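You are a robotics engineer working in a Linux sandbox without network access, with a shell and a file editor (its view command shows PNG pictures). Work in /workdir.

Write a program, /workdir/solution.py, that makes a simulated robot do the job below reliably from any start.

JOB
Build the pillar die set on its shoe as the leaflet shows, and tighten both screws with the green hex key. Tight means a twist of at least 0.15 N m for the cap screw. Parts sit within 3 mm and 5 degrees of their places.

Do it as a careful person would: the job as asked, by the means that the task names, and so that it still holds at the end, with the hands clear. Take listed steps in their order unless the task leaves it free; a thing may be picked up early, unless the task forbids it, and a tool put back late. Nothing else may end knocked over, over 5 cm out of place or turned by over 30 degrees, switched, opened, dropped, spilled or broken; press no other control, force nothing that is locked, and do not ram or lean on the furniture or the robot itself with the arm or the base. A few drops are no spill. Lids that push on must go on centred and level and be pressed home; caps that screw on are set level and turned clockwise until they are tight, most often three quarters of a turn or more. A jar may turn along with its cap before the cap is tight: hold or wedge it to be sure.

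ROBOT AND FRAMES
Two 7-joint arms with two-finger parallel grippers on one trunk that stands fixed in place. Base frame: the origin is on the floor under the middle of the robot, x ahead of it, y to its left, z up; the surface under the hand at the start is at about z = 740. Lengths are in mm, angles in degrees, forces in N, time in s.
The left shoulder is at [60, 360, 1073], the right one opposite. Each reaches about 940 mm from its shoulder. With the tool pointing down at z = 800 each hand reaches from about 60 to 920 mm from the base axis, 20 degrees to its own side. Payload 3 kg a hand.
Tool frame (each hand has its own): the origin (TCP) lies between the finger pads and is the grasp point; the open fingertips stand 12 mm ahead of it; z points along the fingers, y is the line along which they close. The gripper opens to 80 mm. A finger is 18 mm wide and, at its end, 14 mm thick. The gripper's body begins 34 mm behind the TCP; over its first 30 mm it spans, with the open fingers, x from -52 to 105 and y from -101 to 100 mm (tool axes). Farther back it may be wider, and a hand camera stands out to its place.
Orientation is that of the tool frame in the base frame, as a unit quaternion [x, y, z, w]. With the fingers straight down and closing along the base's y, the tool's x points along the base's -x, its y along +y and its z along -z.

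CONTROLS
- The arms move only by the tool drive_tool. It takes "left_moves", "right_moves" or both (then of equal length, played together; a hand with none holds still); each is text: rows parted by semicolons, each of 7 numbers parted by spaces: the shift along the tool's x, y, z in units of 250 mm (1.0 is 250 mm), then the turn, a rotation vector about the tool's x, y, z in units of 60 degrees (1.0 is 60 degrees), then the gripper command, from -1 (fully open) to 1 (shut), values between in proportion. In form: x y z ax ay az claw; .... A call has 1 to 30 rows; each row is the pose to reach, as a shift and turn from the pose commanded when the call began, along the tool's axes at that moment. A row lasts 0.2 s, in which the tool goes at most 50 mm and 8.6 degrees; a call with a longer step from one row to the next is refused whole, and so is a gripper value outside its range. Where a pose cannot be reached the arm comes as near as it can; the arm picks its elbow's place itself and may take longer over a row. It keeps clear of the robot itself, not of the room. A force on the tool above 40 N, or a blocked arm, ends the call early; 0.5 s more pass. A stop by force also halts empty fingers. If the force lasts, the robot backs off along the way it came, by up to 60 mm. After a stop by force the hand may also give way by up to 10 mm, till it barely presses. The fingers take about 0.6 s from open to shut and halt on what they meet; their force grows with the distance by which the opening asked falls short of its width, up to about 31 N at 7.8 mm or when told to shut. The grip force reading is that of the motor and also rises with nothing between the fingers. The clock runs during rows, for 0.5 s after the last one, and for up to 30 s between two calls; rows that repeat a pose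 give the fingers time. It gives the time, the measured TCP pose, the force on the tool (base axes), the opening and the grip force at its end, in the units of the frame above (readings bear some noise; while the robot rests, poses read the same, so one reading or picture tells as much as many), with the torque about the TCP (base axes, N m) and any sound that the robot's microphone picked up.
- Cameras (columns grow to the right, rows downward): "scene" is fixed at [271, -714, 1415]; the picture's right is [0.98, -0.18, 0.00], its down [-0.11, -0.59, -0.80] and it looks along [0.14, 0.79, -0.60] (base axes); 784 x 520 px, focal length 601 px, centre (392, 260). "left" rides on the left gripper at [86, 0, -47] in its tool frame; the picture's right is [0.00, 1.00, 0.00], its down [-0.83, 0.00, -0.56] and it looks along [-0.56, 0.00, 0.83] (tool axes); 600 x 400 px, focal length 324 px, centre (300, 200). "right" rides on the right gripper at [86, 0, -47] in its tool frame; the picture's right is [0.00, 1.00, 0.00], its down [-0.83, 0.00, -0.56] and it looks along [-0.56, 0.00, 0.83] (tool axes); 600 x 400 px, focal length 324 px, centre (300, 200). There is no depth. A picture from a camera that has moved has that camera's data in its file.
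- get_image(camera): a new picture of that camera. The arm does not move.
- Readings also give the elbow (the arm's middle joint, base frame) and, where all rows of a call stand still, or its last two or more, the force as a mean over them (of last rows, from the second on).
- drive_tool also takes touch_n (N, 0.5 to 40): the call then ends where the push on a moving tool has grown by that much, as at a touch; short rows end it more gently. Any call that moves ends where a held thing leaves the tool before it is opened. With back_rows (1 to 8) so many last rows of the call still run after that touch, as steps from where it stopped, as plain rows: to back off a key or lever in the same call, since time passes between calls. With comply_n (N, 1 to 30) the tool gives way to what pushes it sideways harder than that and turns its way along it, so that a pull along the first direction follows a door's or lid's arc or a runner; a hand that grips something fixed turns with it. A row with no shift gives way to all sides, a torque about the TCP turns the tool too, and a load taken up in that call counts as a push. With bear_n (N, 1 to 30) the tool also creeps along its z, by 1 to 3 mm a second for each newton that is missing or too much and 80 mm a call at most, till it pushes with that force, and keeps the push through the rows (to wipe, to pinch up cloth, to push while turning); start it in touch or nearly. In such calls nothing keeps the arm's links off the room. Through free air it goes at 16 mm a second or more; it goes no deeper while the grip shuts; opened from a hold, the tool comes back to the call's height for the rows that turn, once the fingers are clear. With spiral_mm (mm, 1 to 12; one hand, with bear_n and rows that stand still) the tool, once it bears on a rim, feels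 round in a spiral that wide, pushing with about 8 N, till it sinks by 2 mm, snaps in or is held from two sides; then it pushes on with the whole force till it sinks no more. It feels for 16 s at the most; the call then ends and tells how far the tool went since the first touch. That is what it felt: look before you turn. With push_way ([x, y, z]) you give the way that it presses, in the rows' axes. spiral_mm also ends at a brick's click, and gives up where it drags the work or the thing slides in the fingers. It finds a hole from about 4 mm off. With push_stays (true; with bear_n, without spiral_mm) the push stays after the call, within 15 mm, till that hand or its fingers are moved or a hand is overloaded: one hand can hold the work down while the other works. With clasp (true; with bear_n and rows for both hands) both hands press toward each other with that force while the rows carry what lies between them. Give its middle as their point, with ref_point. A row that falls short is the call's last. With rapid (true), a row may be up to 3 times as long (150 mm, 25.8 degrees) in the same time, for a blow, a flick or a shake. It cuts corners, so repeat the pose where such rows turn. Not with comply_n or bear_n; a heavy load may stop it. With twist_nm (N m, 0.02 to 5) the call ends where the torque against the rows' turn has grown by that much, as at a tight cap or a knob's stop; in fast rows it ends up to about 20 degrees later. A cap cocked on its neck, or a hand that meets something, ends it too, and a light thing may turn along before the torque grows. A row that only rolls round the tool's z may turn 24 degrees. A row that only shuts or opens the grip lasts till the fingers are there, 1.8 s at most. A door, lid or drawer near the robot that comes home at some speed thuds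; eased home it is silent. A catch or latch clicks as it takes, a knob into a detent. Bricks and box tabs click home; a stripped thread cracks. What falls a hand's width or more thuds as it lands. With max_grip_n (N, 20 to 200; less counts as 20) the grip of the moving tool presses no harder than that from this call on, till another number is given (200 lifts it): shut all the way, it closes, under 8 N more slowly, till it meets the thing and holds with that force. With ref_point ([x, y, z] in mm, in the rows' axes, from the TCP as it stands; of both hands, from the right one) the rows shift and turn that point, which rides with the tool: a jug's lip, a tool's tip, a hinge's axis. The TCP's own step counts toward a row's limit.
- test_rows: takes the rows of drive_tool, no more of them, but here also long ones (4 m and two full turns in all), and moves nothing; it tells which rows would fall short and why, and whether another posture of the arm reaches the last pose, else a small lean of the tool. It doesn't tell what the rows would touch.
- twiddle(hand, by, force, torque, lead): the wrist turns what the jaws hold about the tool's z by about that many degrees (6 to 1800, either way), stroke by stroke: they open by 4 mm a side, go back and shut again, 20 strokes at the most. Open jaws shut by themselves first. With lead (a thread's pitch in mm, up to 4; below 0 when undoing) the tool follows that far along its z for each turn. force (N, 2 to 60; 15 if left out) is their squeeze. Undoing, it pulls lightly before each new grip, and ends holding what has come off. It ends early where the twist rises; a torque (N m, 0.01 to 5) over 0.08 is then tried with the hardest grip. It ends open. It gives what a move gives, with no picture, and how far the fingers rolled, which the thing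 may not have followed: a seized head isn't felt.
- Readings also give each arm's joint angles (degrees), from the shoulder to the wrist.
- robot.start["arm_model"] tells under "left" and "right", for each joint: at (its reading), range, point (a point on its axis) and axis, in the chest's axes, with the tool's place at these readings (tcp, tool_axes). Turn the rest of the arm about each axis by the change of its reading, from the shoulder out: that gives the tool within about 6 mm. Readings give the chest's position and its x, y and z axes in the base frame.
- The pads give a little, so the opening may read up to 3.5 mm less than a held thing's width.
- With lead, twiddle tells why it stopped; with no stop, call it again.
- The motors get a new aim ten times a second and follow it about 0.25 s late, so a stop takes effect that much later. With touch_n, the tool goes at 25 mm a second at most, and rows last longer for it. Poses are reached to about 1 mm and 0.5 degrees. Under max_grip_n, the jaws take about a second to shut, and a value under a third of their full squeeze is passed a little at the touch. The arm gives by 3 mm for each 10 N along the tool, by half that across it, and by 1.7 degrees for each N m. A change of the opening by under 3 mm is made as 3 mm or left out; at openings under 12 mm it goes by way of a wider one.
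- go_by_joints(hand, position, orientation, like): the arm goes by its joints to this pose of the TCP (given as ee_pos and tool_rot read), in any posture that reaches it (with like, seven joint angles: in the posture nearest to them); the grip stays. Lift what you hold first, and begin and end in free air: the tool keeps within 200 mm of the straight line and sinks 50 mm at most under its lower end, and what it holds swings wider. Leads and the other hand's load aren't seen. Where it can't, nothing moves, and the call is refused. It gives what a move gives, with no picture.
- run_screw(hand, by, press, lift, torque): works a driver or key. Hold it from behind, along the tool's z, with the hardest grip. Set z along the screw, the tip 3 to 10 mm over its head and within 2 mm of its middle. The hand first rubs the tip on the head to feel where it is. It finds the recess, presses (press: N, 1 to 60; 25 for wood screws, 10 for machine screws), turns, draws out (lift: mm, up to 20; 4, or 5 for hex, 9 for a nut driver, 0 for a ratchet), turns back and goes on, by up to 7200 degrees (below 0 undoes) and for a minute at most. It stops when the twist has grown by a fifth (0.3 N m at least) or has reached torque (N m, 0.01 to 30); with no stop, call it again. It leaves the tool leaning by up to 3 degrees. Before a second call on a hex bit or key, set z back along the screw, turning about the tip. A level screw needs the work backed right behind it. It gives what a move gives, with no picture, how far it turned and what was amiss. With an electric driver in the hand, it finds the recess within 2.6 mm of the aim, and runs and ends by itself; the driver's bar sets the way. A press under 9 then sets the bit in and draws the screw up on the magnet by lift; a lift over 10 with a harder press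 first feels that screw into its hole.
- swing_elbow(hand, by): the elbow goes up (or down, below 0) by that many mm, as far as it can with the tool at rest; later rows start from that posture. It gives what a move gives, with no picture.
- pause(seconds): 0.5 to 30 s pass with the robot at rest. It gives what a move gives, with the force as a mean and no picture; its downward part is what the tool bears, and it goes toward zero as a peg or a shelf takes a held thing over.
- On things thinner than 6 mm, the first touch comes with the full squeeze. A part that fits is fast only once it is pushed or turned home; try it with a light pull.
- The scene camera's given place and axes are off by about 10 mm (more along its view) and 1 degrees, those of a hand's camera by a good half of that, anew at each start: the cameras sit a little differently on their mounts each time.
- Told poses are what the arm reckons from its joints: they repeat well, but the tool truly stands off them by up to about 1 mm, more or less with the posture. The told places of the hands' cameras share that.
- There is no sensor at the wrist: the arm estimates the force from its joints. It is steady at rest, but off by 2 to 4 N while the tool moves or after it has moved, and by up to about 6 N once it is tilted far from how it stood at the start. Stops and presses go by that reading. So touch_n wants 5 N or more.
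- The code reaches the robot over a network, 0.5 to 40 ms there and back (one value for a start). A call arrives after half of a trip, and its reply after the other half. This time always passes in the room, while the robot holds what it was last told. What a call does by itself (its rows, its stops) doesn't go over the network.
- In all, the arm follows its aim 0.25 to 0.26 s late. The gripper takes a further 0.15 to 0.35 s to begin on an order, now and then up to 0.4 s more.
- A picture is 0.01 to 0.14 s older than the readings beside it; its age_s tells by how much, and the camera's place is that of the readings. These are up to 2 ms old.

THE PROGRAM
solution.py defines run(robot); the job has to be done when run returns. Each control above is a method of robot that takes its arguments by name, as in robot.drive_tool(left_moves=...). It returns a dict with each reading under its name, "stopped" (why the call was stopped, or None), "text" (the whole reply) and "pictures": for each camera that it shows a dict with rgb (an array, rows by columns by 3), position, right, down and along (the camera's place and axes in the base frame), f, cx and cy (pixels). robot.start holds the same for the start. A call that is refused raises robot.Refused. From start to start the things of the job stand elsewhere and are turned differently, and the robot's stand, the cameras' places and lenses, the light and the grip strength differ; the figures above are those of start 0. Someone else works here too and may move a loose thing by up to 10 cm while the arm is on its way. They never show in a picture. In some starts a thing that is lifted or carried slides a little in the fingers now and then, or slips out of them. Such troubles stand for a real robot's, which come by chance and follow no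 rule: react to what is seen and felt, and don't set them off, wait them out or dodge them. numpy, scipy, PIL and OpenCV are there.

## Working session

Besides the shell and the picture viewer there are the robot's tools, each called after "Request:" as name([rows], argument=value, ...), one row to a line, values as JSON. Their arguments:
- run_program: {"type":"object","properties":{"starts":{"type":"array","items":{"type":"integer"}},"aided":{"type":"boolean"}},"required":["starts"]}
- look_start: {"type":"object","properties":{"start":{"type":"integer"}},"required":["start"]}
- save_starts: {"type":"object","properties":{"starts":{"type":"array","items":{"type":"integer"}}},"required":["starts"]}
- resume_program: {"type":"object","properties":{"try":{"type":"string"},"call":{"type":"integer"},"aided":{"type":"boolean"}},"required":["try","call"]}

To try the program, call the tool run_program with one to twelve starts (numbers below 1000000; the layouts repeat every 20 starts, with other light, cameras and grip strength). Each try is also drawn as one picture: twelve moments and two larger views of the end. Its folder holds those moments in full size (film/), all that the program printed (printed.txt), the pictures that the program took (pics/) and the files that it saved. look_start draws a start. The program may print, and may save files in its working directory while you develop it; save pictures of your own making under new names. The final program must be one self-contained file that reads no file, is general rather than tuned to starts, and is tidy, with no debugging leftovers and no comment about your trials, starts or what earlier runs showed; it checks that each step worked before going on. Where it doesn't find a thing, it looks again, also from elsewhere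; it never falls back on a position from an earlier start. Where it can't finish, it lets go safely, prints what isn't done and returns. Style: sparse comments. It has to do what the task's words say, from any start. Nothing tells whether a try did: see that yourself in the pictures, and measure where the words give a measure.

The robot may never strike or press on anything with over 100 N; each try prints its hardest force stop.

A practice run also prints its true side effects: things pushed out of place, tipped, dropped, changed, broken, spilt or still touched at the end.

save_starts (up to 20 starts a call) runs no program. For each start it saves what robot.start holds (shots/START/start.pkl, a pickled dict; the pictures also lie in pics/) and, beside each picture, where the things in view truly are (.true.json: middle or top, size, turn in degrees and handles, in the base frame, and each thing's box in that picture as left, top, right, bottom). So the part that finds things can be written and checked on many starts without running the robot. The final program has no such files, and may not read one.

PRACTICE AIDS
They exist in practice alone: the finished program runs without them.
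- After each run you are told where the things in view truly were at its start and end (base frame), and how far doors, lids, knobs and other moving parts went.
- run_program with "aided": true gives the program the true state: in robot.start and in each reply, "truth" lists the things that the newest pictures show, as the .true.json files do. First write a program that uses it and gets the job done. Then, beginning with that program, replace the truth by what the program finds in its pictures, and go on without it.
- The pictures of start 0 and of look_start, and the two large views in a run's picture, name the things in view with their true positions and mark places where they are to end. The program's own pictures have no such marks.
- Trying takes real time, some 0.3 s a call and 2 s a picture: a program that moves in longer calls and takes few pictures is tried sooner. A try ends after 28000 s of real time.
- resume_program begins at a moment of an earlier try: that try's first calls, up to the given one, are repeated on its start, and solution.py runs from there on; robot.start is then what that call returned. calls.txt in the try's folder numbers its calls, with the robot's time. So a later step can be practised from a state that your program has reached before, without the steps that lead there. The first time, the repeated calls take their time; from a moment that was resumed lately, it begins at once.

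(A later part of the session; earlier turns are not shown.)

```bash
cd /workdir/dev; cat src/44_scene* src/46_plan*
```

```text
# ---------------------------------------------------------------- what is known of the table

RACKS = Shape(*BOARD.solids[1:], step=4)
RACK_SEATS = {DOWEL: [pose([RACK_X, y, 23.5]) for y in (143, 177)], PILLAR: [pose([RACK_X, y, 57]) for y in (217, 262)],
              KEY: [shifted(turn(Z, 90), [RACK_X, KEY_Y, 66])]}


def leaflet_in(search):
    """The leaflet's pose, by the white edge on which it stands."""
    x, y = np.mgrid[100:460:4, -520:521:4]
    total, count = search.mean('white', np.stack([x, y, 0 * x + TABLE], -1), search.views)
    white, guesses = (total / (count + 0.3)).astype(np.float32), []
    u, v = np.mgrid[-160:161:4, -240:241:4]
    for yaw in range(-36, 37, 2):
        behind, along, _ = apply(turn(Z, -yaw), np.stack([u, v, 0 * u], -1)).transpose(2, 0, 1)
        edge = np.sign(behind) * (np.abs(behind) < 20) * (np.abs(along) < 210)
        response = cv2.filter2D(white, -1, (2 * edge / np.abs(edge).sum()).astype(np.float32), borderType=cv2.BORDER_CONSTANT) * (x > 140)
        guesses.append((response.max(), shifted(turn(Z, yaw), [x.flat[response.argmax()] - 6, y.flat[response.argmax()], TABLE])))
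    contrast, foot = max(guesses, key=first)
    note('leaflet', contrast, foot[:3, 3], heading(foot[:3, 0]))  # dev
    return [(LEAFLET, foot @ turn(Y, 30))] if contrast > 0.25 else []


class Scene:
    """Keeps track of the parts, and looks for those whose place isn't known."""

    def __init__(self, cell):
        self.cell = cell
        self.shoe = pose([*SHOE_AT, 0])
        self.leaflet = []
        self.parts = [Part(kind) for kind in (KEY, PILLAR, PILLAR, DOWEL, DOWEL, TOP_PLATE, SPRING, SPRING, BRIDGE, BUSH, BUSH,
                                              SHANK_PLATE, DIE_PLATE, PUNCH, SCREW, SCREW, BUTTON)]
        self.key = self.parts[0]

    def assembly(self, without=None):
        return [(SHOE, self.shoe)] + [(p.kind.shape, p.pose) for p in self.parts if p.fitted and p is not without]

    def loose(self, without=None):
        return [(p.kind.shape, p.pose) for p in self.parts if p.pose is not None and not p.fitted and p is not without]

    def things(self, without=None):
        return [(RACKS, np.eye(4)), (NEST, np.eye(4))] + self.leaflet + self.assembly(without) + self.loose(without)

    def guides(self, step):
        return [p for p in self.parts if p.fitted and p.kind is step.guide and (not p.kind.round or p.pose[1, 3] * step.y >= 0)]

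    def relief(self, without=None):
        return Relief([(BOARD, np.eye(4))] + self.things(without))

    def update(self):
        self.cell.relief = self.relief()

    def refit(self, views, newcomers=(), sinking=None):
        """Fits the assembly's parts and some new bodies (shape, pose, prior) to the views; gives the new bodies' poses."""
        fitted = [p for p in self.parts if p.fitted]
        free = [(p.kind.shape, p.pose, stiffness([0.5, 0.5, 0.6 if p is sinking else 0.1], 1 if p.kind.round else 0.5))
                for p in fitted]
        fixed = [(SHOE, self.shoe), (BOARD, np.eye(4))]
        poses = adjust(views, [*newcomers, *free], fixed, [(NEST, np.eye(4))] + self.loose(), (4, 3, 2, 2, 2))
        note('   refit', [(p.kind.name[-6:], round(gap(p.pose, T)[0], 1), round(gap(p.pose, T)[1], 1)) for p, T in zip(fitted, poses[len(newcomers):]) if max(gap(p.pose, T)) > 0.7])  # dev
        sketch(views, [(b[0], T) for b, T in zip([*newcomers, *free], poses)] + fixed)  # dev
        for part, T in zip(fitted, poses[len(newcomers):]):
            part.pose = T
        return poses[:len(newcomers)]

    def forget(self, part):
        part.last, part.pose = part.pose, None
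        part.fitted = part.sought = part.missed = False
        self.update()

    def search(self, views, part):
        return Search(views, self.things(part), self.relief(part))

    def survey(self, arm, calibrating=False):
        """Pictures of the arm's half of the table."""
        self.cell.park(self.cell.other(arm))
        views = []
        for distance in (290, 350, 420):
            for pitch in (32, 0, 8, -8, 16) if calibrating else (16,):
                views += self.cell.look(arm, np.array([[-10.0, 0, 10]]), [distance], views, pitches=(pitch,))
            if not calibrating or calibrate(arm, views):
                break
        else:
            raise Lost(f'the {arm.side} camera could not be calibrated')
        outer = []
        for x, y in ((-100, 140), (70, 150), (60, 280), (-100, 280)):
            outer += self.cell.look(arm, np.array([[x, y * arm.sign, 10.0]]), [310], outer)
        if calibrating:
            calibrate(arm, views + outer)
            balance(arm, views + outer)
        return views + outer

    def set_up(self):
        overview = find_board(self.cell)
        views = self.survey(self.cell.arms[0], True) + self.survey(self.cell.arms[1], True)
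        overview.relocate()
        self.leaflet = leaflet_in(Search(views + [overview], self.things(), None))
        self.shoe = fit(SHOE, self.shoe, views, stiffness([2, 2, 0.01], [0.01, 0.01, 1]), [(NEST, np.eye(4))], (3, 2, 2))[0]
        for part in self.parts:
            self.spot(part, views)
        self.update()

    def spot(self, part, views, middle=(0, 0), reach=(270, 420)):
        """Looks for a loose part in the views, first where it should be; tells whether it is there."""
        search = self.search(views, part)
        taken = [p.pose for p in self.parts if p is not part and p.pose is not None]
        for seat in RACK_SEATS.get(part.kind, ()):
            if all(gap(seat, T)[0] > 8 for T in taken) and (np.abs(seat[:2, 3] - middle) <= reach).all():
                merit, T = search.seated(part.kind, seat)
                if merit > LIKELY:
                    note('racked', part.kind.name, round(merit, 2), T[:3, 3], angle(T[:3, 2], Z).round(1))  # dev
                    part.pose = T
                    return True
        merit, T = search.find(part.kind, middle, reach, [] if part.last is None else [part.last])
        note('spot', part.kind.name, round(merit, 2), None if T is None else (T[:3, 3], angle(T[:3, 2], Z).round(1)), [v.index for v in views])  # dev
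        part.pose = T if merit > LIKELY else None
        return part.pose is not None

    def close_views(self, point, distance, count):
        arm = self.cell.nearer(point)
        points, views = point + 12 * np.vstack([np.eye(3), -np.eye(3)[:2]]), []
        for _ in range(count):
            views += self.cell.look(arm, points, [distance], views, self.things())
        return views

    def hunt(self, part):
        """Looks for a part near where it was, then all over. One that was only missed in a view counts as still there if it is nowhere else."""
        views, near = [], np.zeros(2) if part.last is None else part.last[:2, 3]
        part.sought = True
        if part.last is not None:
            views = self.close_views(np.r_[near, 10], 300, 3)
            self.review(views)
            self.spot(part, views, near, (180, 180))
        for arm in sorted(self.cell.arms, key=lambda arm: -arm.sign * near[1]):
            if part.pose is None:
                views += self.survey(arm)
                self.review(views)
                self.spot(part, views)
        for x, y in ((-120, 430), (100, 430), (-120, -430), (100, -430), (190, 0), (-170, 0), (0, 580), (0, -580)):
            if part.pose is None:
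                self.spot(part, self.close_views(np.array([x, y, 0.0]), 330, 2), (x, y), (200, 200))
        part.missed &= part.pose is None
        if part.missed:
            part.pose = part.last
        self.update()

    def review(self, views, without=None):
        """Forgets the loose parts that the views should show and don't; tells whether there were any."""
        gone = [p for p in self.parts if p.pose is not None and not (p.fitted or p.missed or p is without)
                and Search(views, self.things(p), None).absent(p.kind, p.pose)]
        for part in gone:
            note('absent', part.kind.name, part.pose[:3, 3], [v.index for v in views])  # dev
            self.forget(part)
            part.missed = True
        return bool(gone)

    def loose_ones(self, kind):
        """The unfitted parts of a kind, after a look for all parts whose places aren't known."""
        while lost := [p for p in self.parts if p.pose is None and not p.sought]:
            self.hunt(lost[0])
        spare = [p for p in self.parts if p.kind is kind and not p.fitted]
        if all(p.pose is None for p in spare):
            self.hunt(spare[0])
        if all(p.pose is None for p in spare):
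            raise Lost(f'the {kind.name} was not found')
        return [p for p in spare if p.pose is not None]
# ---------------------------------------------------------------- choosing grips

ACROSS, ALONG, AXIAL = turn(Z, 90) @ DOWN, DOWN, turn(X, 90) @ DOWN

# Where the pads may take a part: the way they close, the middle between them, the width, a cost.
SITES = {
    DOWEL: [(ALONG, z * Z, 10, 0) for z in (17, 11, 0)],
    PILLAR: [(ALONG, z * Z, 16, 0) for z in (46, 34, 18, 0)],
    DIE_PLATE: [(ACROSS, y * Y, 52, abs(y) / 12) for y in (0, -16, 16)] + [(AXIAL, 18 * X, 12, 3)],
    BUTTON: [(ALONG, z * Z, 21.6, 0) for z in (6, 0)] + [(AXIAL, 0 * Z, 20, 3)],
    BRIDGE: [(ACROSS, [0, y, 5.6], 28, abs(y) / 20) for y in (0, -14, 14, -27, 27)] + [(ALONG, 5.6 * Z, 76, 1.5)]
            + [(ALONG, -3 * Z, 73.5, 2)] + [(AXIAL, y * Y, 18, 3) for y in (-27, 27)],
    SPRING: [(ALONG, z * Z, 30, 0) for z in (19, 12, 0)] + [(AXIAL, 0 * Z, 50, 3)],
    BUSH: [(ALONG, z * Z, 23.6, 0) for z in (10, 4)] + [(ALONG, -12.5 * Z, 30.5, 1.5), (AXIAL, 0 * Z, 30, 3)],
    TOP_PLATE: [(ACROSS, y * Y, 52, abs(y) / 8) for y in (0, -16, 16)] + [(AXIAL, 18 * X, 14, 3)],
    PUNCH: [(ALONG, 18.2 * Z, 17.8, 0), (ALONG, 0 * Z, 11.6, 0.5), (ALONG, -8 * Z, 11.6, 1), (AXIAL, 0 * Z, 45, 3)],
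    SHANK_PLATE: [(ACROSS, [0, y, -12], 30, abs(y) / 14) for y in (0, -20, 20)] + [(ALONG, -12 * Z, 76, 2.5)]
                 + [(way, 9 * Z, 20, 1.5) for way in (ACROSS, ALONG)],
    SCREW: [(ALONG, 10 * Z, 12.9, 0), (ALONG, -6 * Z, 7.2, 2), (AXIAL, 0 * Z, 28, 3)],
    KEY: [(ACROSS, 42.4 * Z, 16, 0), (ALONG, 42.4 * Z, 71, 1), (ALONG, 8 * Z, 6.4, 2)],
}
OFFSETS = (0, 2), (0, 6.5), (0, 9), (0, 12.5), (0, 14), (-5, 5), (5, 5), (-6, 8), (6, 8), (-7, 10), (7, 10)
PAD = np.array([(x, 0, z) for x in np.arange(-8.5, 9) for z in np.arange(-7.5, 12)])
FINGERTIPS = FINGER_SKIN[FINGER_SKIN[:, 2] > -35]


@dataclass
class Grip:
    """The tool's pose in the part's frame. The jaws may come down aside of it and push the part over as they close."""
    tool: np.ndarray
    width: float
    cost: float
    aside: float = 0


@dataclass
class Reach:
    """A way for an arm to stand at a part: the tool's pose, the part's, the joints, and how far the jaws may open."""
    cost: float
    tool: np.ndarray = None
    part: np.ndarray = None
    joints: np.ndarray = None
    opening: float = 0


@dataclass
class Plan:
    cost: float
    arm: Arm = None
    grip: Grip = None
    pick: Reach = None
    place: Reach = None


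def fingers_at(width):
    return np.vstack([apply(F, FINGERTIPS) for F in finger_poses(width)])


def spread(poses, points):
    return points @ poses[:, :3, :3].transpose(0, 2, 1) + poses[:, None, :3, 3]


@functools.cache
def grips(kind):
    found = []
    for way, point, width, cost in SITES[kind]:
        for roll, (x, z) in itertools.product(range(-180, 180, 6), OFFSETS):
            T = shifted(way, point) @ turn(Y, roll) @ pose([-x, 0, -z])
            distances = np.max([kind.shape.distance(apply(T, PAD + side * width / 2 * Y)) for side in (-1, 1)], axis=0)
            touch = PAD[distances < max(distances.min(), 0) + 0.12]
            span = np.linalg.norm(np.ptp(touch, axis=0)) if distances.min() < 0.8 else 0
            if (span > 5.5 and kind.shape.distance(apply(T, fingers_at(width))).min() > -0.6
                    and kind.shape.distance(apply(T, HAND_SKIN[HAND_SKIN[:, 2] > -115])).min() > 4):
                lever = np.linalg.norm(apply(T, touch.mean(0)) - kind.weight_at)
                depth = np.minimum(9 - np.abs(touch[:, 0]), 12 - touch[:, 2]).max()
                found.append(Grip(T, width, cost + 14 / span + 4 / depth - 0.5 + abs(touch[:, 0].mean()) / 8 + 0.2 * lever / span))
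    return found + [Grip(g.tool, g.width, g.cost + 2, aside) for g in found for aside in (-7, 7) if not kind.round and g.width < 56]


def pinches(kind, place):
    """Grips on any two opposite sides of a part as it lies; they serve to get it out of a tight place."""
    points, found = apply(place, skin(kind.shape, max(kind.shape.radius / 14, 1.2))), []
    low, high = points[:, 2].min(), points[:, 2].max()
    for yaw, tilt in itertools.product(range(0, 180, 10), (0, -12, 12, -26, 26)):
        R = turn(Z, yaw) @ turn(Y, tilt) @ DOWN
        for x, tips in itertools.product(np.linspace(-1, 1, 19) * (kind.shape.radius + 2), np.arange(high - 4, max(low, high - 20), -1.5)):
            T = shifted(R, np.r_[place[:2, 3] + x * unit(R[:2, 0]), tips + 12 * -R[2, 2] + 9 * abs(R[2, 0])])
            local = apply(inv(T), points)
            outside = np.maximum(np.abs(local[:, 0]) - 9, local[:, 2] - 12)
            held = local[outside < -1]
            width = np.ptp(held[:, 1]) if len(held) > 20 else 0
            if 5 < width < 72 and np.ptp(local[outside < 1, 1]) < width + 1.2:
                a, b = held[held[:, 1] < held[:, 1].min() + 0.6], held[held[:, 1] > held[:, 1].max() - 0.6]
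                skew = np.maximum(np.maximum(a.min(0) - b.max(0), b.min(0) - a.max(0)), 0)[::2].max() / width
                middle = (a.mean(0) + b.mean(0)) / 2
                lever = np.linalg.norm(apply(T, middle)[:2] - apply(place, kind.weight_at)[:2])
                cost = 2 + 10 * skew + lever / 8 + 6 / max(12 - middle[2], 1) + 4 / max(9 - abs(middle[0]), 1)
                found += [Grip(inv(place) @ T @ pose(middle * Y) @ turn(Z, flip), width, cost) for flip in (0, 180) if skew < 0.25]
    return found


def tilt_cost(tools):
    tilt, slant = np.degrees(np.arccos(np.clip(-tools[..., 2, 2], -1, 1))), np.degrees(np.arcsin(np.abs(tools[..., 2, 1]).clip(0, 1)))
    return np.where((tilt < 62) & (slant < 32), (tilt / 36) ** 2 + (slant / 20) ** 2, np.inf)


def crowding(relief, tools, width, aside):
    """For each tool pose, a cost for how little room the gripper has there, and the jaws' opening."""
    costs, openings = np.full((2, len(tools)), np.inf), np.zeros(len(tools))
    left = np.flatnonzero(relief.headroom(spread(tools, fingers_at(width)), 1) > 1.2)
    for penalty, play, beside in ((3.5, 2.5, 1), (1.2, 4, 2), (0, 7, 4)):
        opening = min(width + 2 * (play + abs(aside)), 80)
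        left = left[relief.headroom(spread(tools[left], fingers_at(opening)), beside) > 1.2]
        costs[0, left], openings[left] = penalty, opening
    left = np.flatnonzero(openings)
    for penalty, beside, above in ((3.5, 4, 1.6), (1.2, 8, 4), (0, 11, 6)):
        left = left[relief.headroom(spread(tools[left], HAND_SKIN), beside) > above]
        costs[1, left] = penalty
    return 0.7 * costs.max(0) + 0.3 * costs.sum(0), openings


def reaches(cell, arms, relief, places, extra, grip, weight, bound, aside=0):
    """For each arm the cheapest way to hold the grip with the part at one of the places."""
    tools = places @ grip.tool @ pose(aside * Y)
    cost = extra + weight * tilt_cost(tools)
    some = np.flatnonzero(cost < bound)
    penalty, openings = crowding(relief, tools[some], grip.width, aside)
    cost, best = cost[some] + penalty, {arm: Reach(bound) for arm in arms}
    for k, arm in itertools.product(np.argsort(cost)[:40], arms):
        if cost[k] + 0.3 < best[arm].cost:
            joints, strain = cell.posture(arm, tools[some[k]], moving=0.3)
            total = cost[k] + strain + cell.misgivings(arm, tools[some[k]])
            if total < best[arm].cost and (lifted := arm.follow(joints, raised(tools[some[k]], 200))) is not None:
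                total += max(arm.linkage.strain(lifted).clip(max=12) - 4, 0)
                best[arm] = min(best[arm], Reach(total, tools[some[k]], places[some[k]], joints, openings[k]), key=lambda reach: reach.cost)
    return best


def plan_move(cell, relief, starts, choice, places, extra, bound, weight=1.3, spared=None):
    """The cheapest grip that takes a part from one of the starts to one of the places, each of which has an extra cost."""
    floors = [(g.cost + tilt_cost(starts @ g.tool).min(), (extra + weight * tilt_cost(places @ g.tool)).min(), g) for g in choice]
    best, idle = Plan(bound), [arm for arm in cell.arms if arm.load is None and arm is not spared]
    for to_pick, to_place, grip in sorted(floors, key=lambda floor: floor[0] + floor[1]):
        if to_pick + to_place + 0.8 > best.cost:
            break
        picks = reaches(cell, idle, relief, starts, grip.cost, grip, 1, best.cost - to_place - 0.4, grip.aside)
        arms = [arm for arm in idle if picks[arm].tool is not None]
        if arms:
            for arm, place in reaches(cell, arms, relief, places, extra, grip, weight, best.cost - min(picks[a].cost for a in arms)).items():
                if place.tool is not None and picks[arm].cost + place.cost < best.cost:
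                    best = Plan(picks[arm].cost + place.cost, arm, grip, picks[arm], place)
    return best if best.arm else None


def free_spots(relief, near, count=5):
    """Level places on the board with the most room round them."""
    flat = (relief.height == 0).astype(np.uint8)
    room = cv2.distanceTransform((relief.height <= 0).astype(np.uint8), cv2.DIST_L2, 5)
    x, y = np.mgrid[:flat.shape[0], :flat.shape[1]] + relief.ORIGIN[:, None, None]
    worth = (np.minimum(room, 70) - np.hypot(x - near[0], y - near[1]) / 25) * (cv2.distanceTransform(flat, cv2.DIST_L2, 5) > 42)
    spots = []
    while len(spots) < count and worth.max() > 0:
        spots.append(np.array([x.flat[worth.argmax()], y.flat[worth.argmax()], 0.0]))
        worth[np.hypot(x - spots[-1][0], y - spots[-1][1]) < 35] = 0
    return spots


def grounded(kind, T):
    return pose(-Z * (kind.shape.corners @ T[2, :3]).min(), T[:3, :3])


def leaning(kind, rest):
    """Turns in which the part may be let go so that it comes to that rest, with their costs."""
    corners = apply(rest, kind.shape.corners)
    foot = corners[corners[:, 2] < corners[:, 2].min() + 0.3] - apply(rest, kind.weight_at)
    sides = (Y, foot[:, 0].max()), (-Y, -foot[:, 0].min()), (X, -foot[:, 1].min()), (-X, foot[:, 1].max())
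    return [(rest, 0)] + [(turn(axis, lean) @ rest, lean / 8) for axis, side in sides for lean in (6, 12, 18)
                          if lean <= 0.45 * np.degrees(np.arctan2(side, -foot[0, 2]))]
```

```bash
cd /workdir/dev; cat src/48_steps*; cat src/60_run*
```

```text
# ---------------------------------------------------------------- the leaflet's steps

@dataclass(eq=False)
class Step:
    """A part goes into or over its guide. Entry and seat are heights of its centre; it may be let go up to drop above the seat."""
    kind: Kind
    guide: Kind
    y: float
    entry: float
    seat: float
    drop: float
    part: Part = None
    socket: float = 0
    tight: bool = False

    def __str__(self):
        return self.kind.name + (' on the left' if self.y > 0 else ' on the right' if self.y < 0 else '')


def leaflet_steps():
    rows = ((DOWEL, None, DOWEL_Y, 44.5, 30.5, 6), (DIE_PLATE, DOWEL, 0, 59, 28, 6), (BUTTON, DIE_PLATE, 0, 44, 32, 6),
            (BRIDGE, DOWEL, 0, 62, 43, 6), (PILLAR, None, PILLAR_Y, 78, 59, 6), (SPRING, PILLAR, PILLAR_Y, 140, 47, 40),
            (BUSH, PILLAR, PILLAR_Y, 130, 87, 24), (TOP_PLATE, PILLAR, 0, 122, 85, 6), (PUNCH, TOP_PLATE, 0, 114.5, 78.5, 22),
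            (SHANK_PLATE, TOP_PLATE, 0, 119.5, 111, 3), (SCREW, SHANK_PLATE, DOWEL_Y, 120, 105, 6))
    return [Step(kind, guide, side, *heights) for kind, guide, y, *heights in rows for side in sorted({y, -y}, reverse=True)]


HOLDER = Step(KEY, None, 0, 85, 66, 3)

# Costs: of the worst fitting that is tried, of a place from which a part can't be fitted, of the worst move at all.
DEAR, NO_NEARER, HOPELESS = 14, 24, 38
PUSH_GAP = 4


def at_height(T, z):
    return shifted(T, T[:3, 2] * (z - T[2, 3]) / T[2, 2])


def way_in(scene, step, z):
    """The part's pose, by its guides as they were measured, when its centre is at that height."""
    if step.kind is KEY:
        return at_height(RACK_SEATS[KEY][0], z)
    guides = [p.pose for p in scene.guides(step)] or [scene.shoe]
    if step.guide is None or not step.guide.round:
        along = guides[0][:3, 1] * np.sign(guides[0][1, 1])
        return at_height(pose(guides[0][:3, 3] + step.y * along, swing(Y, along * [1, 1, 0])[:3, :3]), z)
    if len(guides) == 1:
        return at_height(pose(guides[0][:3, 3], swing(Z, guides[0][:3, 2])[:3, :3]), z)
    a, b = sorted((at_height(T, z + step.kind.bottom)[:3, 3] for T in guides), key=lambda p: p[1])
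    return at_height(shifted(swing(Y, b - a), (a + b) / 2), z)


def plan_fitting(scene, step, relief, starts, bound):
    drops = np.linspace(0, step.drop, int(step.drop / 4) + 2)
    turns = [S for S in step.kind.symmetries() if S[2, 2] > 0]
    places = np.array([way_in(scene, step, step.seat + drop) @ S for drop in drops for S in turns])
    extra = np.repeat(drops * (0.05 + 0.9 / step.drop), len(turns))
    return plan_move(scene.cell, relief, alike(step.kind, starts), grips(step.kind), places, extra, bound)


def alike(kind, poses):
    return (np.reshape(poses, (-1, 1, 4, 4)) @ kind.symmetries()).reshape(-1, 4, 4)


def onward_costs(scene, step, relief, places):
    """What it would cost to fit the part from each of the places; inf where it has no room."""
    room = relief.headroom(spread(places, step.kind.skin), 8) > -0.5
    costs = np.where(room, NO_NEARER, np.inf)
    plan = room.any() and plan_fitting(scene, step, relief, places[room][::5], DEAR)
    for k in np.flatnonzero(room) if plan else ():
        pick = reaches(scene.cell, [plan.arm], relief, alike(step.kind, places[k]), plan.grip.cost, plan.grip, 1, DEAR - plan.place.cost)
        if pick[plan.arm].tool is not None:
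            costs[k] = pick[plan.arm].cost + plan.place.cost
    return costs


def plan_setting_down(scene, step, part, bound):
    """A move to a free place on the board from which the part is easier to fit. Its cost includes the fitting."""
    relief, kind, places, extra = scene.relief(part), part.kind, [], []
    frames = np.array([shifted(turn(Z, yaw), spot) for spot in free_spots(relief, part.pose[:3, 3]) for yaw in range(0, 360, 30)])
    start, present = max(itertools.product(alike(kind, part.pose), kind.rests), key=lambda pair: pair[0][2, :3] @ pair[1][2, :3])
    for rest in kind.rests if len(frames) else ():
        if rest is present or kind.steady(rest):
            onward = onward_costs(scene, step, relief, frames @ grounded(kind, rest))
            as_it_lies = [(rest @ swing(start[2, :3], rest[2, :3]), 2.5)] if rest is present else []
            for T, cost in leaning(kind, rest) + as_it_lies:
                places.append(frames @ grounded(kind, T))
                extra.append(onward + cost + np.arange(len(frames)) / 100)
    if places:
        places, extra = np.concatenate(places), np.concatenate(extra)
        plan = plan_move(scene.cell, relief, alike(kind, start), grips(kind), places, extra, bound, 1)
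        bound = plan.cost - 2 if plan else bound
        pinch = bound > DEAR and kind is not TOP_PLATE
        return pinch and plan_move(scene.cell, relief, start[None], pinches(kind, start), places, extra, bound, 1) or plan


def plan_getting_rid(scene, arm):
    """Where the arm can put down what it holds: at rest if the grip allows, else as it is held."""
    part, relief = arm.load, scene.cell.relief
    frames = np.array([shifted(turn(Z, yaw), spot) for spot in free_spots(relief, arm.tool[:3, 3]) for yaw in range(0, 360, 30)])
    turns = [(rest @ S, 0) for rest in part.kind.rests if part.kind.steady(rest) for S in part.kind.symmetries(30)]
    turns.append((arm.tool @ part.in_hand, 8))
    places = np.concatenate([frames @ shifted(grounded(part.kind, T), 2 * Z) for T, _ in turns]) if len(frames) else np.zeros((0, 4, 4))
    grip, extra = Grip(inv(part.in_hand), arm.width, 0), np.repeat([cost for _, cost in turns], len(frames))
    place = reaches(scene.cell, [arm], relief, places, extra, grip, 1, 30)[arm]
    return None if place.tool is None else Plan(place.cost, arm, grip, None, place)


def grip_costs(kind, relief, T, shifts):
    """For each shift of a part, the cost of the easiest grip on it from straight above."""
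    costs, offsets = np.full(len(shifts), float(DEAR)), np.array([pose(d) - pose() for d in shifts])
    for grip in (grip for grip in grips(kind) if not grip.aside):
        tools = T @ kind.symmetries(30) @ grip.tool
        for tool in tools[tools[:, 2, 2] < -0.997]:
            some = costs > grip.cost
            costs[some] = np.minimum(costs[some], grip.cost + crowding(relief, tool + offsets[some], grip.width, 0)[0])
    return costs


def push_starts(relief, points, middle, stroke):
    """The best tool poses from which the shut jaws slide the points by that stroke."""
    way, tips, strokes, options = turn(Z, heading(stroke)), fingers_at(0), np.outer(np.linspace(0, 1, 8), stroke), []
    local = apply(inv(way), points - middle * [1, 1, 0])
    for yaw, tilt, aside in itertools.product(range(0, 360, 15), (0, -9, 9), (0, -8, 8)):
        R = turn(Z, yaw) @ turn(Y, tilt) @ DOWN
        ends = apply(R, tips[tips[:, 2] > -9])
        ahead = local[np.abs(local[:, 1] - aside) < ends[:, 1].max() - 2]
        T = shifted(way @ shifted(R, [ahead[:, 0].min(initial=0) - PUSH_GAP - ends[:, 0].max(), aside, 0]), middle * [1, 1, 0])
        T = shifted(T, Z * max(2 - relief.headroom(apply(T, tips) + strokes[:, None], 2).min(), local[:, 2].min() + 14 - T[2, 3]))
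        met = np.mean(ahead[:, 2] > T[2, 3] + ends[:, 2].min() + 2) if len(ahead) else 0
        if met > 0.35 and relief.headroom(apply(T, HAND_SKIN) + strokes[:, None], 8).min() > 5:
            options.append((abs(tilt) / 10 + abs(aside) / 8 + abs(np.sin(np.radians(2 * yaw))) - 3 * met, T))
    return [T for _, T in sorted(options, key=first)[:6]]


def plan_push(scene, part):
    """A stroke of the shut jaws that slides a part with no room round it to a better place: the arm, its start, the shift."""
    relief, points = scene.relief(part), apply(part.pose, skin(part.kind.shape, 2.5))
    middle = apply(part.pose, part.kind.weight_at)
    strokes = np.array([length * turn(Z, heading(part.pose[:3, 1]) + yaw)[:3, 0]
                        for yaw in range(0, 360, 15) for length in (8, 12, 16, 22, 30, 42, 55)])
    room = cv2.distanceTransform((relief.height < points[:, 2].max()).astype(np.uint8), cv2.DIST_L2, 5)
    costs = grip_costs(part.kind, relief, part.pose, strokes)
    costs -= np.minimum(room[tuple((middle[:2] + strokes[:, :2] - relief.ORIGIN).astype(int).T)], 70) / 15
    costs += 3 * (relief.at(middle + strokes, -10) < relief.at(middle) - 3)
    if not part.kind.round:
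        costs += 5 * np.abs(np.sin(np.radians(2 * (heading(strokes.T) - heading(part.pose[:3, 1])))))
    for stroke in strokes[np.argsort(costs)]:
        if relief.headroom(points + np.outer(np.linspace(0, 1, 8), stroke)[:, None], -2).min() > -2.5:
            for T in push_starts(relief, points, middle, stroke):
                strain, arm = min(((scene.cell.posture(arm, T)[1], arm) for arm in scene.cell.arms), key=first)
                if strain < 6:
                    return arm, T, stroke


def plan_step(scene, step, parts):
    """Which of the parts to take and how, and whether that move fits it or only sets it down."""
    best, bound = None, DEAR
    for part in parts:
        plan = plan_fitting(scene, step, scene.relief(part), part.pose, bound)
        if plan:
            best, bound = (part, plan, True), plan.cost
    bound = bound - 1.5 if best else HOPELESS
    for part in parts if bound > 6 else ():
        plan = plan_setting_down(scene, step, part, bound)
        if plan:
            best, bound = (part, plan, False), plan.cost
    return best
# ---------------------------------------------------------------- the job

class Job:
    def __init__(self, robot):
        self.cell = Cell(robot)
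        self.scene = Scene(self.cell)
        self.steps = leaflet_steps()
        self.fitter = Fitter(self.cell, self.scene)
        self.driver = Screwdriver(self.fitter)

    def carry_out(self):
        if not RESUME:  # dev
            self.scene.set_up()  # dev
        self.scene.set_up()  # final
        for step in self.steps:
            if step.part:  # dev
                continue  # dev
            checkpoint(self, str(step))  # dev
            self.fitter.build(step)
        checkpoint(self, 'built')  # dev
        self.driver.tighten(*self.steps[-2:])
        checkpoint(self, 'tight')  # dev
        self.fitter.square_up(self.steps[-3])

    def undone(self):
        missing = [f'fitting the {step}' for step in self.steps if step.part is None]
        missing += [f'tightening the {step}' for step in self.steps if step.kind is SCREW and not step.tight]
        return missing + ['putting the hex key back'] * (self.scene.key.last is not None and not self.driver.key_is_home())


def run(robot):
    job = Job(robot)
    job = started(robot)  # dev
    setbacks = Trouble, Lost, robot.Refused
    try:
        job.carry_out()
    except setbacks as setback:
        note(_tb.format_exc())  # dev
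        print(f'Stopped: {setback}.')
        with contextlib.suppress(*setbacks):
            job.fitter.recover()
    with contextlib.suppress(*setbacks):
        job.cell.withdraw()
    print('Not done: ' + ', '.join(job.undone()) + '.' if job.undone() else 'The die set is built and both screws are tight.')
```

```bash
cd /workdir/dev; cat src/50_job*
```

```text
# ---------------------------------------------------------------- taking, fitting and putting down

class Fitter:
    def __init__(self, cell, scene):
        self.cell, self.scene = cell, scene

    def hover(self, arm, T, reach):
        self.cell.travel(arm, T, arm.follow(reach.joints, T))

    def grasp(self, part, plan, wary):
        arm, scene, shape = plan.arm, self.scene, part.kind.shape
        arm.jaws(plan.pick.opening)
        self.hover(arm, shifted(plan.pick.tool, 50 * Z), plan.pick)
        views = [arm.view(self.cell.other(arm).gripper())]
        others = [(BOARD, np.eye(4))] + scene.things(part)
        T = fit(shape, plan.pick.part, views, stiffness([2, 2, 0.5], [1.5, 1.5, 4]), others, (7, 5, 4, 3, 2, 2))[0]
        note('sighted', part.kind.name, round(support(shape, T, views, others), 2), twist_between(plan.pick.part, T) * [1, 1, 1, 57.3, 57.3, 57.3], views[0].index)  # dev
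        if wary and support(shape, T, views, others) < 0.3 or misfit(part.kind, T, plan.pick.part)[0] > 5:
            scene.forget(part)
            raise Trouble(f'the {part.kind.name} is not where it was')
        if wary and scene.review(views, part):
            raise Trouble(f'something has moved near the {part.kind.name}')
        goal = T @ inv(plan.pick.part) @ plan.pick.tool
        goal = shifted(goal, (plan.pick.tool[2, 3] - goal[2, 3]) / 2 * Z)
        scene.forget(part)
        stopped = arm.move(shifted(goal, 30 * Z), 15) or arm.move(shifted(goal, 5 * Z), 5, touch_n=7) or arm.move(goal, 1.5, touch_n=6)
        if stopped and arm.tool[2, 3] > goal[2, 3] + 2.5:
            raise Trouble(f'something is in the way at the {part.kind.name}')
        if stopped:
            arm.move(shifted(goal, (arm.tool[2, 3] + 0.5 - goal[2, 3]) * Z))
        arm.jaws(0)
        part.in_hand = inv(arm.tool) @ T
        part.in_hand[1, 3] = inv(plan.grip.tool)[1, 3]
        note('gripped', part.kind.name, 'want', round(plan.grip.width, 1), 'got', arm.width, 'off', twist_between(goal, arm.tool)[:3])  # dev
        arm.load = part
        return -4.5 < arm.width - plan.grip.width < 2.5 and arm.width > 2

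    def take(self, part, plan, wary):
        if not self.grasp(part, plan, wary) or plan.arm.shift(22 * Z, 6):
            self.let_go(plan.arm, plan.pick.opening, 0)
            self.scene.forget(part)
            raise Trouble(f'the {part.kind.name} could not be lifted')

    def let_go(self, arm, opening, rise):
        part, arm.load = arm.load, None
        part.pose = arm.tool @ part.in_hand
        arm.jaws(max(opening, arm.width + 5))
        arm.rest()
        arm.shift(12 * Z, 4)
        arm.shift(rise * Z, 25)

    def watch(self, arm, points, earlier):
        """A view of the points from the other hand, from the side."""
        return self.cell.look(self.cell.other(arm), points, (205, 250, 310), earlier, self.scene.assembly() + arm.gripper(),
                              (-36, -24, -12, 0), partner=arm)

    def gauge(self, arm, views):
        """Measures how the part sits in the hand, and where its guides stand; gives the change in mm and degrees."""
        part, scene = arm.load, self.scene
        shape, around = part.kind.shape, scene.assembly()
        prior = stiffness([2, 0.8, 2], [1, 3, 1], arm.tool)

        def tried(x, z, roll):
            T = arm.tool @ shifted(turn(Y, roll), [x, 0, z]) @ part.in_hand
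            T = fit(shape, T, views, prior, around, (8, 6, 4, 3, 2))[0]
            return support(shape, T, views, around), T

        best = tried(0, 0, 0)
        note('   in hand', round(best[0], 2), twist_between(part.in_hand, inv(arm.tool) @ best[1]) * [1, 1, 1, 57.3, 57.3, 57.3])  # dev
        if best[0] < 0.55:
            others = [tried(*start) for start in itertools.product((-5, 0, 5), (-5, 0, 5, 10), (-24, -10, 0, 10, 24))]
            best = max([(best[0] + 0.07, best[1])] + others, key=first)
        T, = scene.refit(views, [(shape, best[1], prior)])
        note('   gauged', [round(support(shape, T, [v], around), 2) for v in views], twist_between(part.in_hand, inv(arm.tool) @ T) * [1, 1, 1, 57.3, 57.3, 57.3], [round(float(v.camera[:3, 2] @ arm.tool[:3, 1]), 2) for v in views], [int(v.project(T[:3, 3])[1]) for v in views])  # dev
        change = misfit(part.kind, part.in_hand, inv(arm.tool) @ T)
        part.in_hand = inv(arm.tool) @ T
        return change

    def insert(self, step, part, plan):
        arm, scene, cell = plan.arm, self.scene, self.cell
        watcher, release = cell.other(arm), plan.place.part[2, 3]
        spin = inv(way_in(scene, step, release)) @ plan.place.part

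        def tool_at(z):
            return way_in(scene, step, z) @ spin @ inv(part.in_hand)

        def height():
            return (arm.tool @ part.in_hand)[2, 3]

        def both_views():
            return [arm.view()] + [watcher.view(arm.gripper()) for _ in side]

        self.hover(arm, tool_at(step.entry + 20), plan.place)
        arm.bound_for = [plan.place.joints, arm.joints]
        own = [arm.view()]
        mouth = apply(way_in(scene, step, step.entry), part.kind.skin[part.kind.skin[:, 2] < part.kind.bottom + 12])
        side = self.watch(arm, np.vstack([mouth, mouth + 20 * Z])[::3], own)
        change = self.gauge(arm, own + side)
        for attempt in range(4):
            arm.move(tool_at(step.entry + 7), 10, touch_n=8)
            if attempt or max(change) > 2.5:
                self.gauge(arm, both_views())
            arm.move(tool_at(step.entry + 3), 4, touch_n=8)
            room = cell.relief.headroom(apply(tool_at(release), np.vstack([fingers_at(arm.width), HAND_SKIN])), 1)
            lowest = max(release + max(1.2 - room, 0), step.seat)
            if arm.move(tool_at(lowest), 2.5, touch_n=7) and attempt and height() > lowest + 3:
                note('   stopped at', round(height(), 1))  # dev
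                arm.feel_for_hole(9, 4)
                note('   spiralled', arm.said.splitlines()[-4:])  # dev
            note('lowered', step, 'to', round(height(), 1), 'aim', round(lowest, 1), 'F', arm.force, 'off', twist_between(tool_at(height()), arm.tool)[:2])  # dev
            if height() < min(lowest + 3, step.entry - 1) or attempt and height() < step.entry - 6:
                break
        else:
            raise Trouble(f'the {step} does not go in')
        self.let_go(arm, plan.place.opening, step.entry - step.seat + 15)
        views = both_views()
        arm.bound_for = []
        if not self.confirm(step, part, views):
            raise Trouble(f'the {step} is not on its seat')

    def confirm(self, step, part, views):
        """Tells whether the part has come to its seat; takes more views where these leave a doubt."""
        scene, shape, seat = self.scene, part.kind.shape, way_in(self.scene, step, step.seat)
        around, prior = scene.assembly() + [(BOARD, np.eye(4))], stiffness([0.8, 0.8, 2], 1.5)
        part.last, part.pose = seat, None
        for enough in (0.45, 0.38):
            if enough < 0.45 or not views:
                self.cell.relief = Relief([(BOARD, np.eye(4)), (shape, way_in(scene, step, step.entry))] + scene.things())
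                views = views + scene.close_views(apply(seat, part.kind.top * Z), 190, 2)
            adjust(views, [], around, [(shape, seat)], (3, 2))
            starts = wobbles(part.kind, seat) + [way_in(scene, step, z) for z in np.arange(step.seat + 3, step.entry + 1, 3)]
            fits = [fit(shape, start, views, prior, around, (3, 3, 2))[0] for start in starts]
            tries = [(support(shape, T, views, around), T) for T in fits]
            merit, T = max(tries, key=lambda tried: tried[0] + 0.07 * is_seated(part.kind, tried[1], seat))
            note('confirm', step, round(merit, 2), T[:3, 3], 'lean', T[:2, 2] * 57.3, 'yaw', round(heading(T[:3, 0]), 1), 'profile', [(int(T[2, 3].round()), round(float(m), 2)) for m, T in tries[:5]])  # dev
            if seated := merit > enough and is_seated(part.kind, T, seat):
                part.pose, = scene.refit(views, [(shape, T, prior)])
                part.fitted, step.part = part is not scene.key, part
                break
        if not seated and merit > 0.55:
            part.pose = T
        scene.update()
        return seated

    def set_down(self, part, plan):
        arm = plan.arm
        self.hover(arm, shifted(plan.place.part @ inv(part.in_hand), 30 * Z), plan.place)
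        self.gauge(arm, [arm.view()])
        goal = plan.place.part @ inv(part.in_hand)
        goal = shifted(goal, Z * max(0.6 - apply(goal, fingers_at(plan.place.opening))[:, 2].min(), 0))
        if arm.move(shifted(goal, 4 * Z), 5, touch_n=7) or arm.move(goal, 1.5, touch_n=6):
            arm.shift(0.6 * Z)
        self.let_go(arm, plan.place.opening, 40)
        self.scene.forget(part)

    def push(self, part, arm, start, stroke):
        note('PUSH', part.kind.name, arm.side, start[:3, 3], stroke)  # dev
        arm.jaws(0)
        self.cell.travel(arm, shifted(start, 40 * Z))
        if not (arm.move(shifted(start, 15 * Z), 10) or arm.move(start, 2.5, touch_n=7)):
            arm.move(shifted(start, stroke), 4, touch_n=10)
            arm.move(shifted(arm.tool, -4 * unit(stroke)))
            part.pose = shifted(part.pose, stroke)
        arm.shift(50 * Z, 15)
        arm.jaws(80)
        self.scene.forget(part)

    def move_past_key(self, step, part):
        """The far hand holds the hex key up out of the way while the near one moves the part to open ground."""
        scene, key, plan = self.scene, self.scene.key, None
        stands = alike(KEY, key.pose)
        hold = plan_move(self.cell, scene.relief(key), stands, grips(KEY), stands, np.zeros(len(stands)), 20,
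                         spared=self.cell.nearer(part.pose[:3, 3]))
        if hold:
            note('HOLD KEY', show(hold))  # dev
            hold.place = hold.pick
            self.take(key, hold, False)
            try:
                self.cell.park(hold.arm)
                if plan := plan_setting_down(scene, step, part, HOPELESS):
                    note('PLAN past key', show(plan))  # dev
                    self.take(part, plan, False)
                    self.set_down(part, plan)
            finally:
                self.insert(HOLDER, key, hold)
        return plan is not None

    def free(self, step, part):
        """Gets a part out of a place where no grip has room."""
        key = self.scene.key
        by_key = part is not key and key.pose is not None and gap(key.pose, part.pose)[0] < 150
        if push := plan_push(self.scene, part):
            self.push(part, *push)
        elif not (by_key and self.move_past_key(step, part)):
            raise Lost(f'there is no room to take the {part.kind.name}')

    def square_up(self, step):
        """Draws the screwed-up plates back to the middle, where the tightening has pushed them round."""
        scene, plate = self.scene, step.part
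        home = shifted(scene.shoe, (plate.pose[2, 3] - scene.shoe[2, 3]) * Z)
        for _ in range(3):
            note('SQUARE', misfit(plate.kind, plate.pose, home), [(p.kind.name[-6:], p.pose[:3, 3]) for p in scene.parts if p.kind in (BUSH, TOP_PLATE, SCREW)])  # dev
            choice = [grip for grip in grips(plate.kind) if grip.width > 25 and not grip.aside]
            starts, was = alike(plate.kind, plate.pose), plate.pose
            plan = plan_move(self.cell, scene.relief(plate), starts, choice, starts, np.zeros(len(starts)), 14)
            if plan is None or max(misfit(plate.kind, was, home)) < 1.4:
                return
            try:
                gripped = self.grasp(plate, plan, False)
                back = turn(Z, 90 - (heading(was[:3, 0]) - heading(home[:3, 0]) + 90) % 180)
                change = shifted(back, home[:3, 3] - apply(back, was[:3, 3]))
                if gripped:
                    plan.arm.move(change @ plan.arm.tool, 0.7, touch_n=12)
                    for part in scene.parts:
                        if part.fitted and part.kind in (TOP_PLATE, PUNCH, SCREW):
                            part.pose = change @ part.pose
                    was = change @ was
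                self.let_go(plan.arm, plan.pick.opening, 40)
            except Trouble as trouble:
                note('TROUBLE', trouble)  # dev
                self.recover()
            plate.pose, plate.fitted = was, True
            scene.update()
            scene.refit(scene.close_views(was[:3, 3], 200, 2))

    def recover(self):
        """Brings both hands up into free air, empty."""
        for arm in self.cell.arms:
            arm.bound_for = []
            points = np.vstack([fingers_at(arm.width)] + ([apply(arm.load.in_hand, arm.load.kind.skin)] if arm.load else []))
            room = self.cell.relief.headroom(apply(arm.tool, points), 10)
            with contextlib.suppress(Trouble):
                if room < 60:
                    arm.shift(min(60 - room, 120) * Z, 10)
        for arm in self.cell.arms:
            for _ in range(3):
                with contextlib.suppress(Trouble):
                    if arm.load and (plan := plan_getting_rid(self.scene, arm)):
                        self.set_down(arm.load, plan)
            if arm.load:
                raise Lost(f'there is no place to put the {arm.load.kind.name} down')

    def build(self, step):
        self.cell.mishaps = []
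        for attempt in range(12):
            plan, lifted = None, False
            try:
                parts = self.scene.loose_ones(step.kind)
                choice = plan_step(self.scene, step, parts)
                if choice is None:
                    self.free(step, parts[attempt % len(parts)])
                    continue
                part, plan, fits = choice
                note('PLAN', step, part.pose[:3, 3], angle(part.pose[:3, 2], Z).round(), 'fit' if fits else 'SET DOWN', show(plan))  # dev
                self.take(part, plan, attempt < 3)
                lifted = True
                if fits:
                    return self.insert(step, part, plan)
                self.set_down(part, plan)
            except Trouble as trouble:
                note('TROUBLE', trouble)  # dev
                fell = lifted and fits and part.pose is None and plan.arm.load is None and plan.arm.claw > 0.9
                if plan and not fell:
                    self.cell.mishaps.append((plan.arm, plan.place.tool if lifted else plan.pick.tool))
                self.recover()
                if fell and gap(part.last, way_in(self.scene, step, step.seat))[0] < 150 and self.confirm(step, part, []):
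                    return
        raise Lost(f'the {step} would not go in')
```

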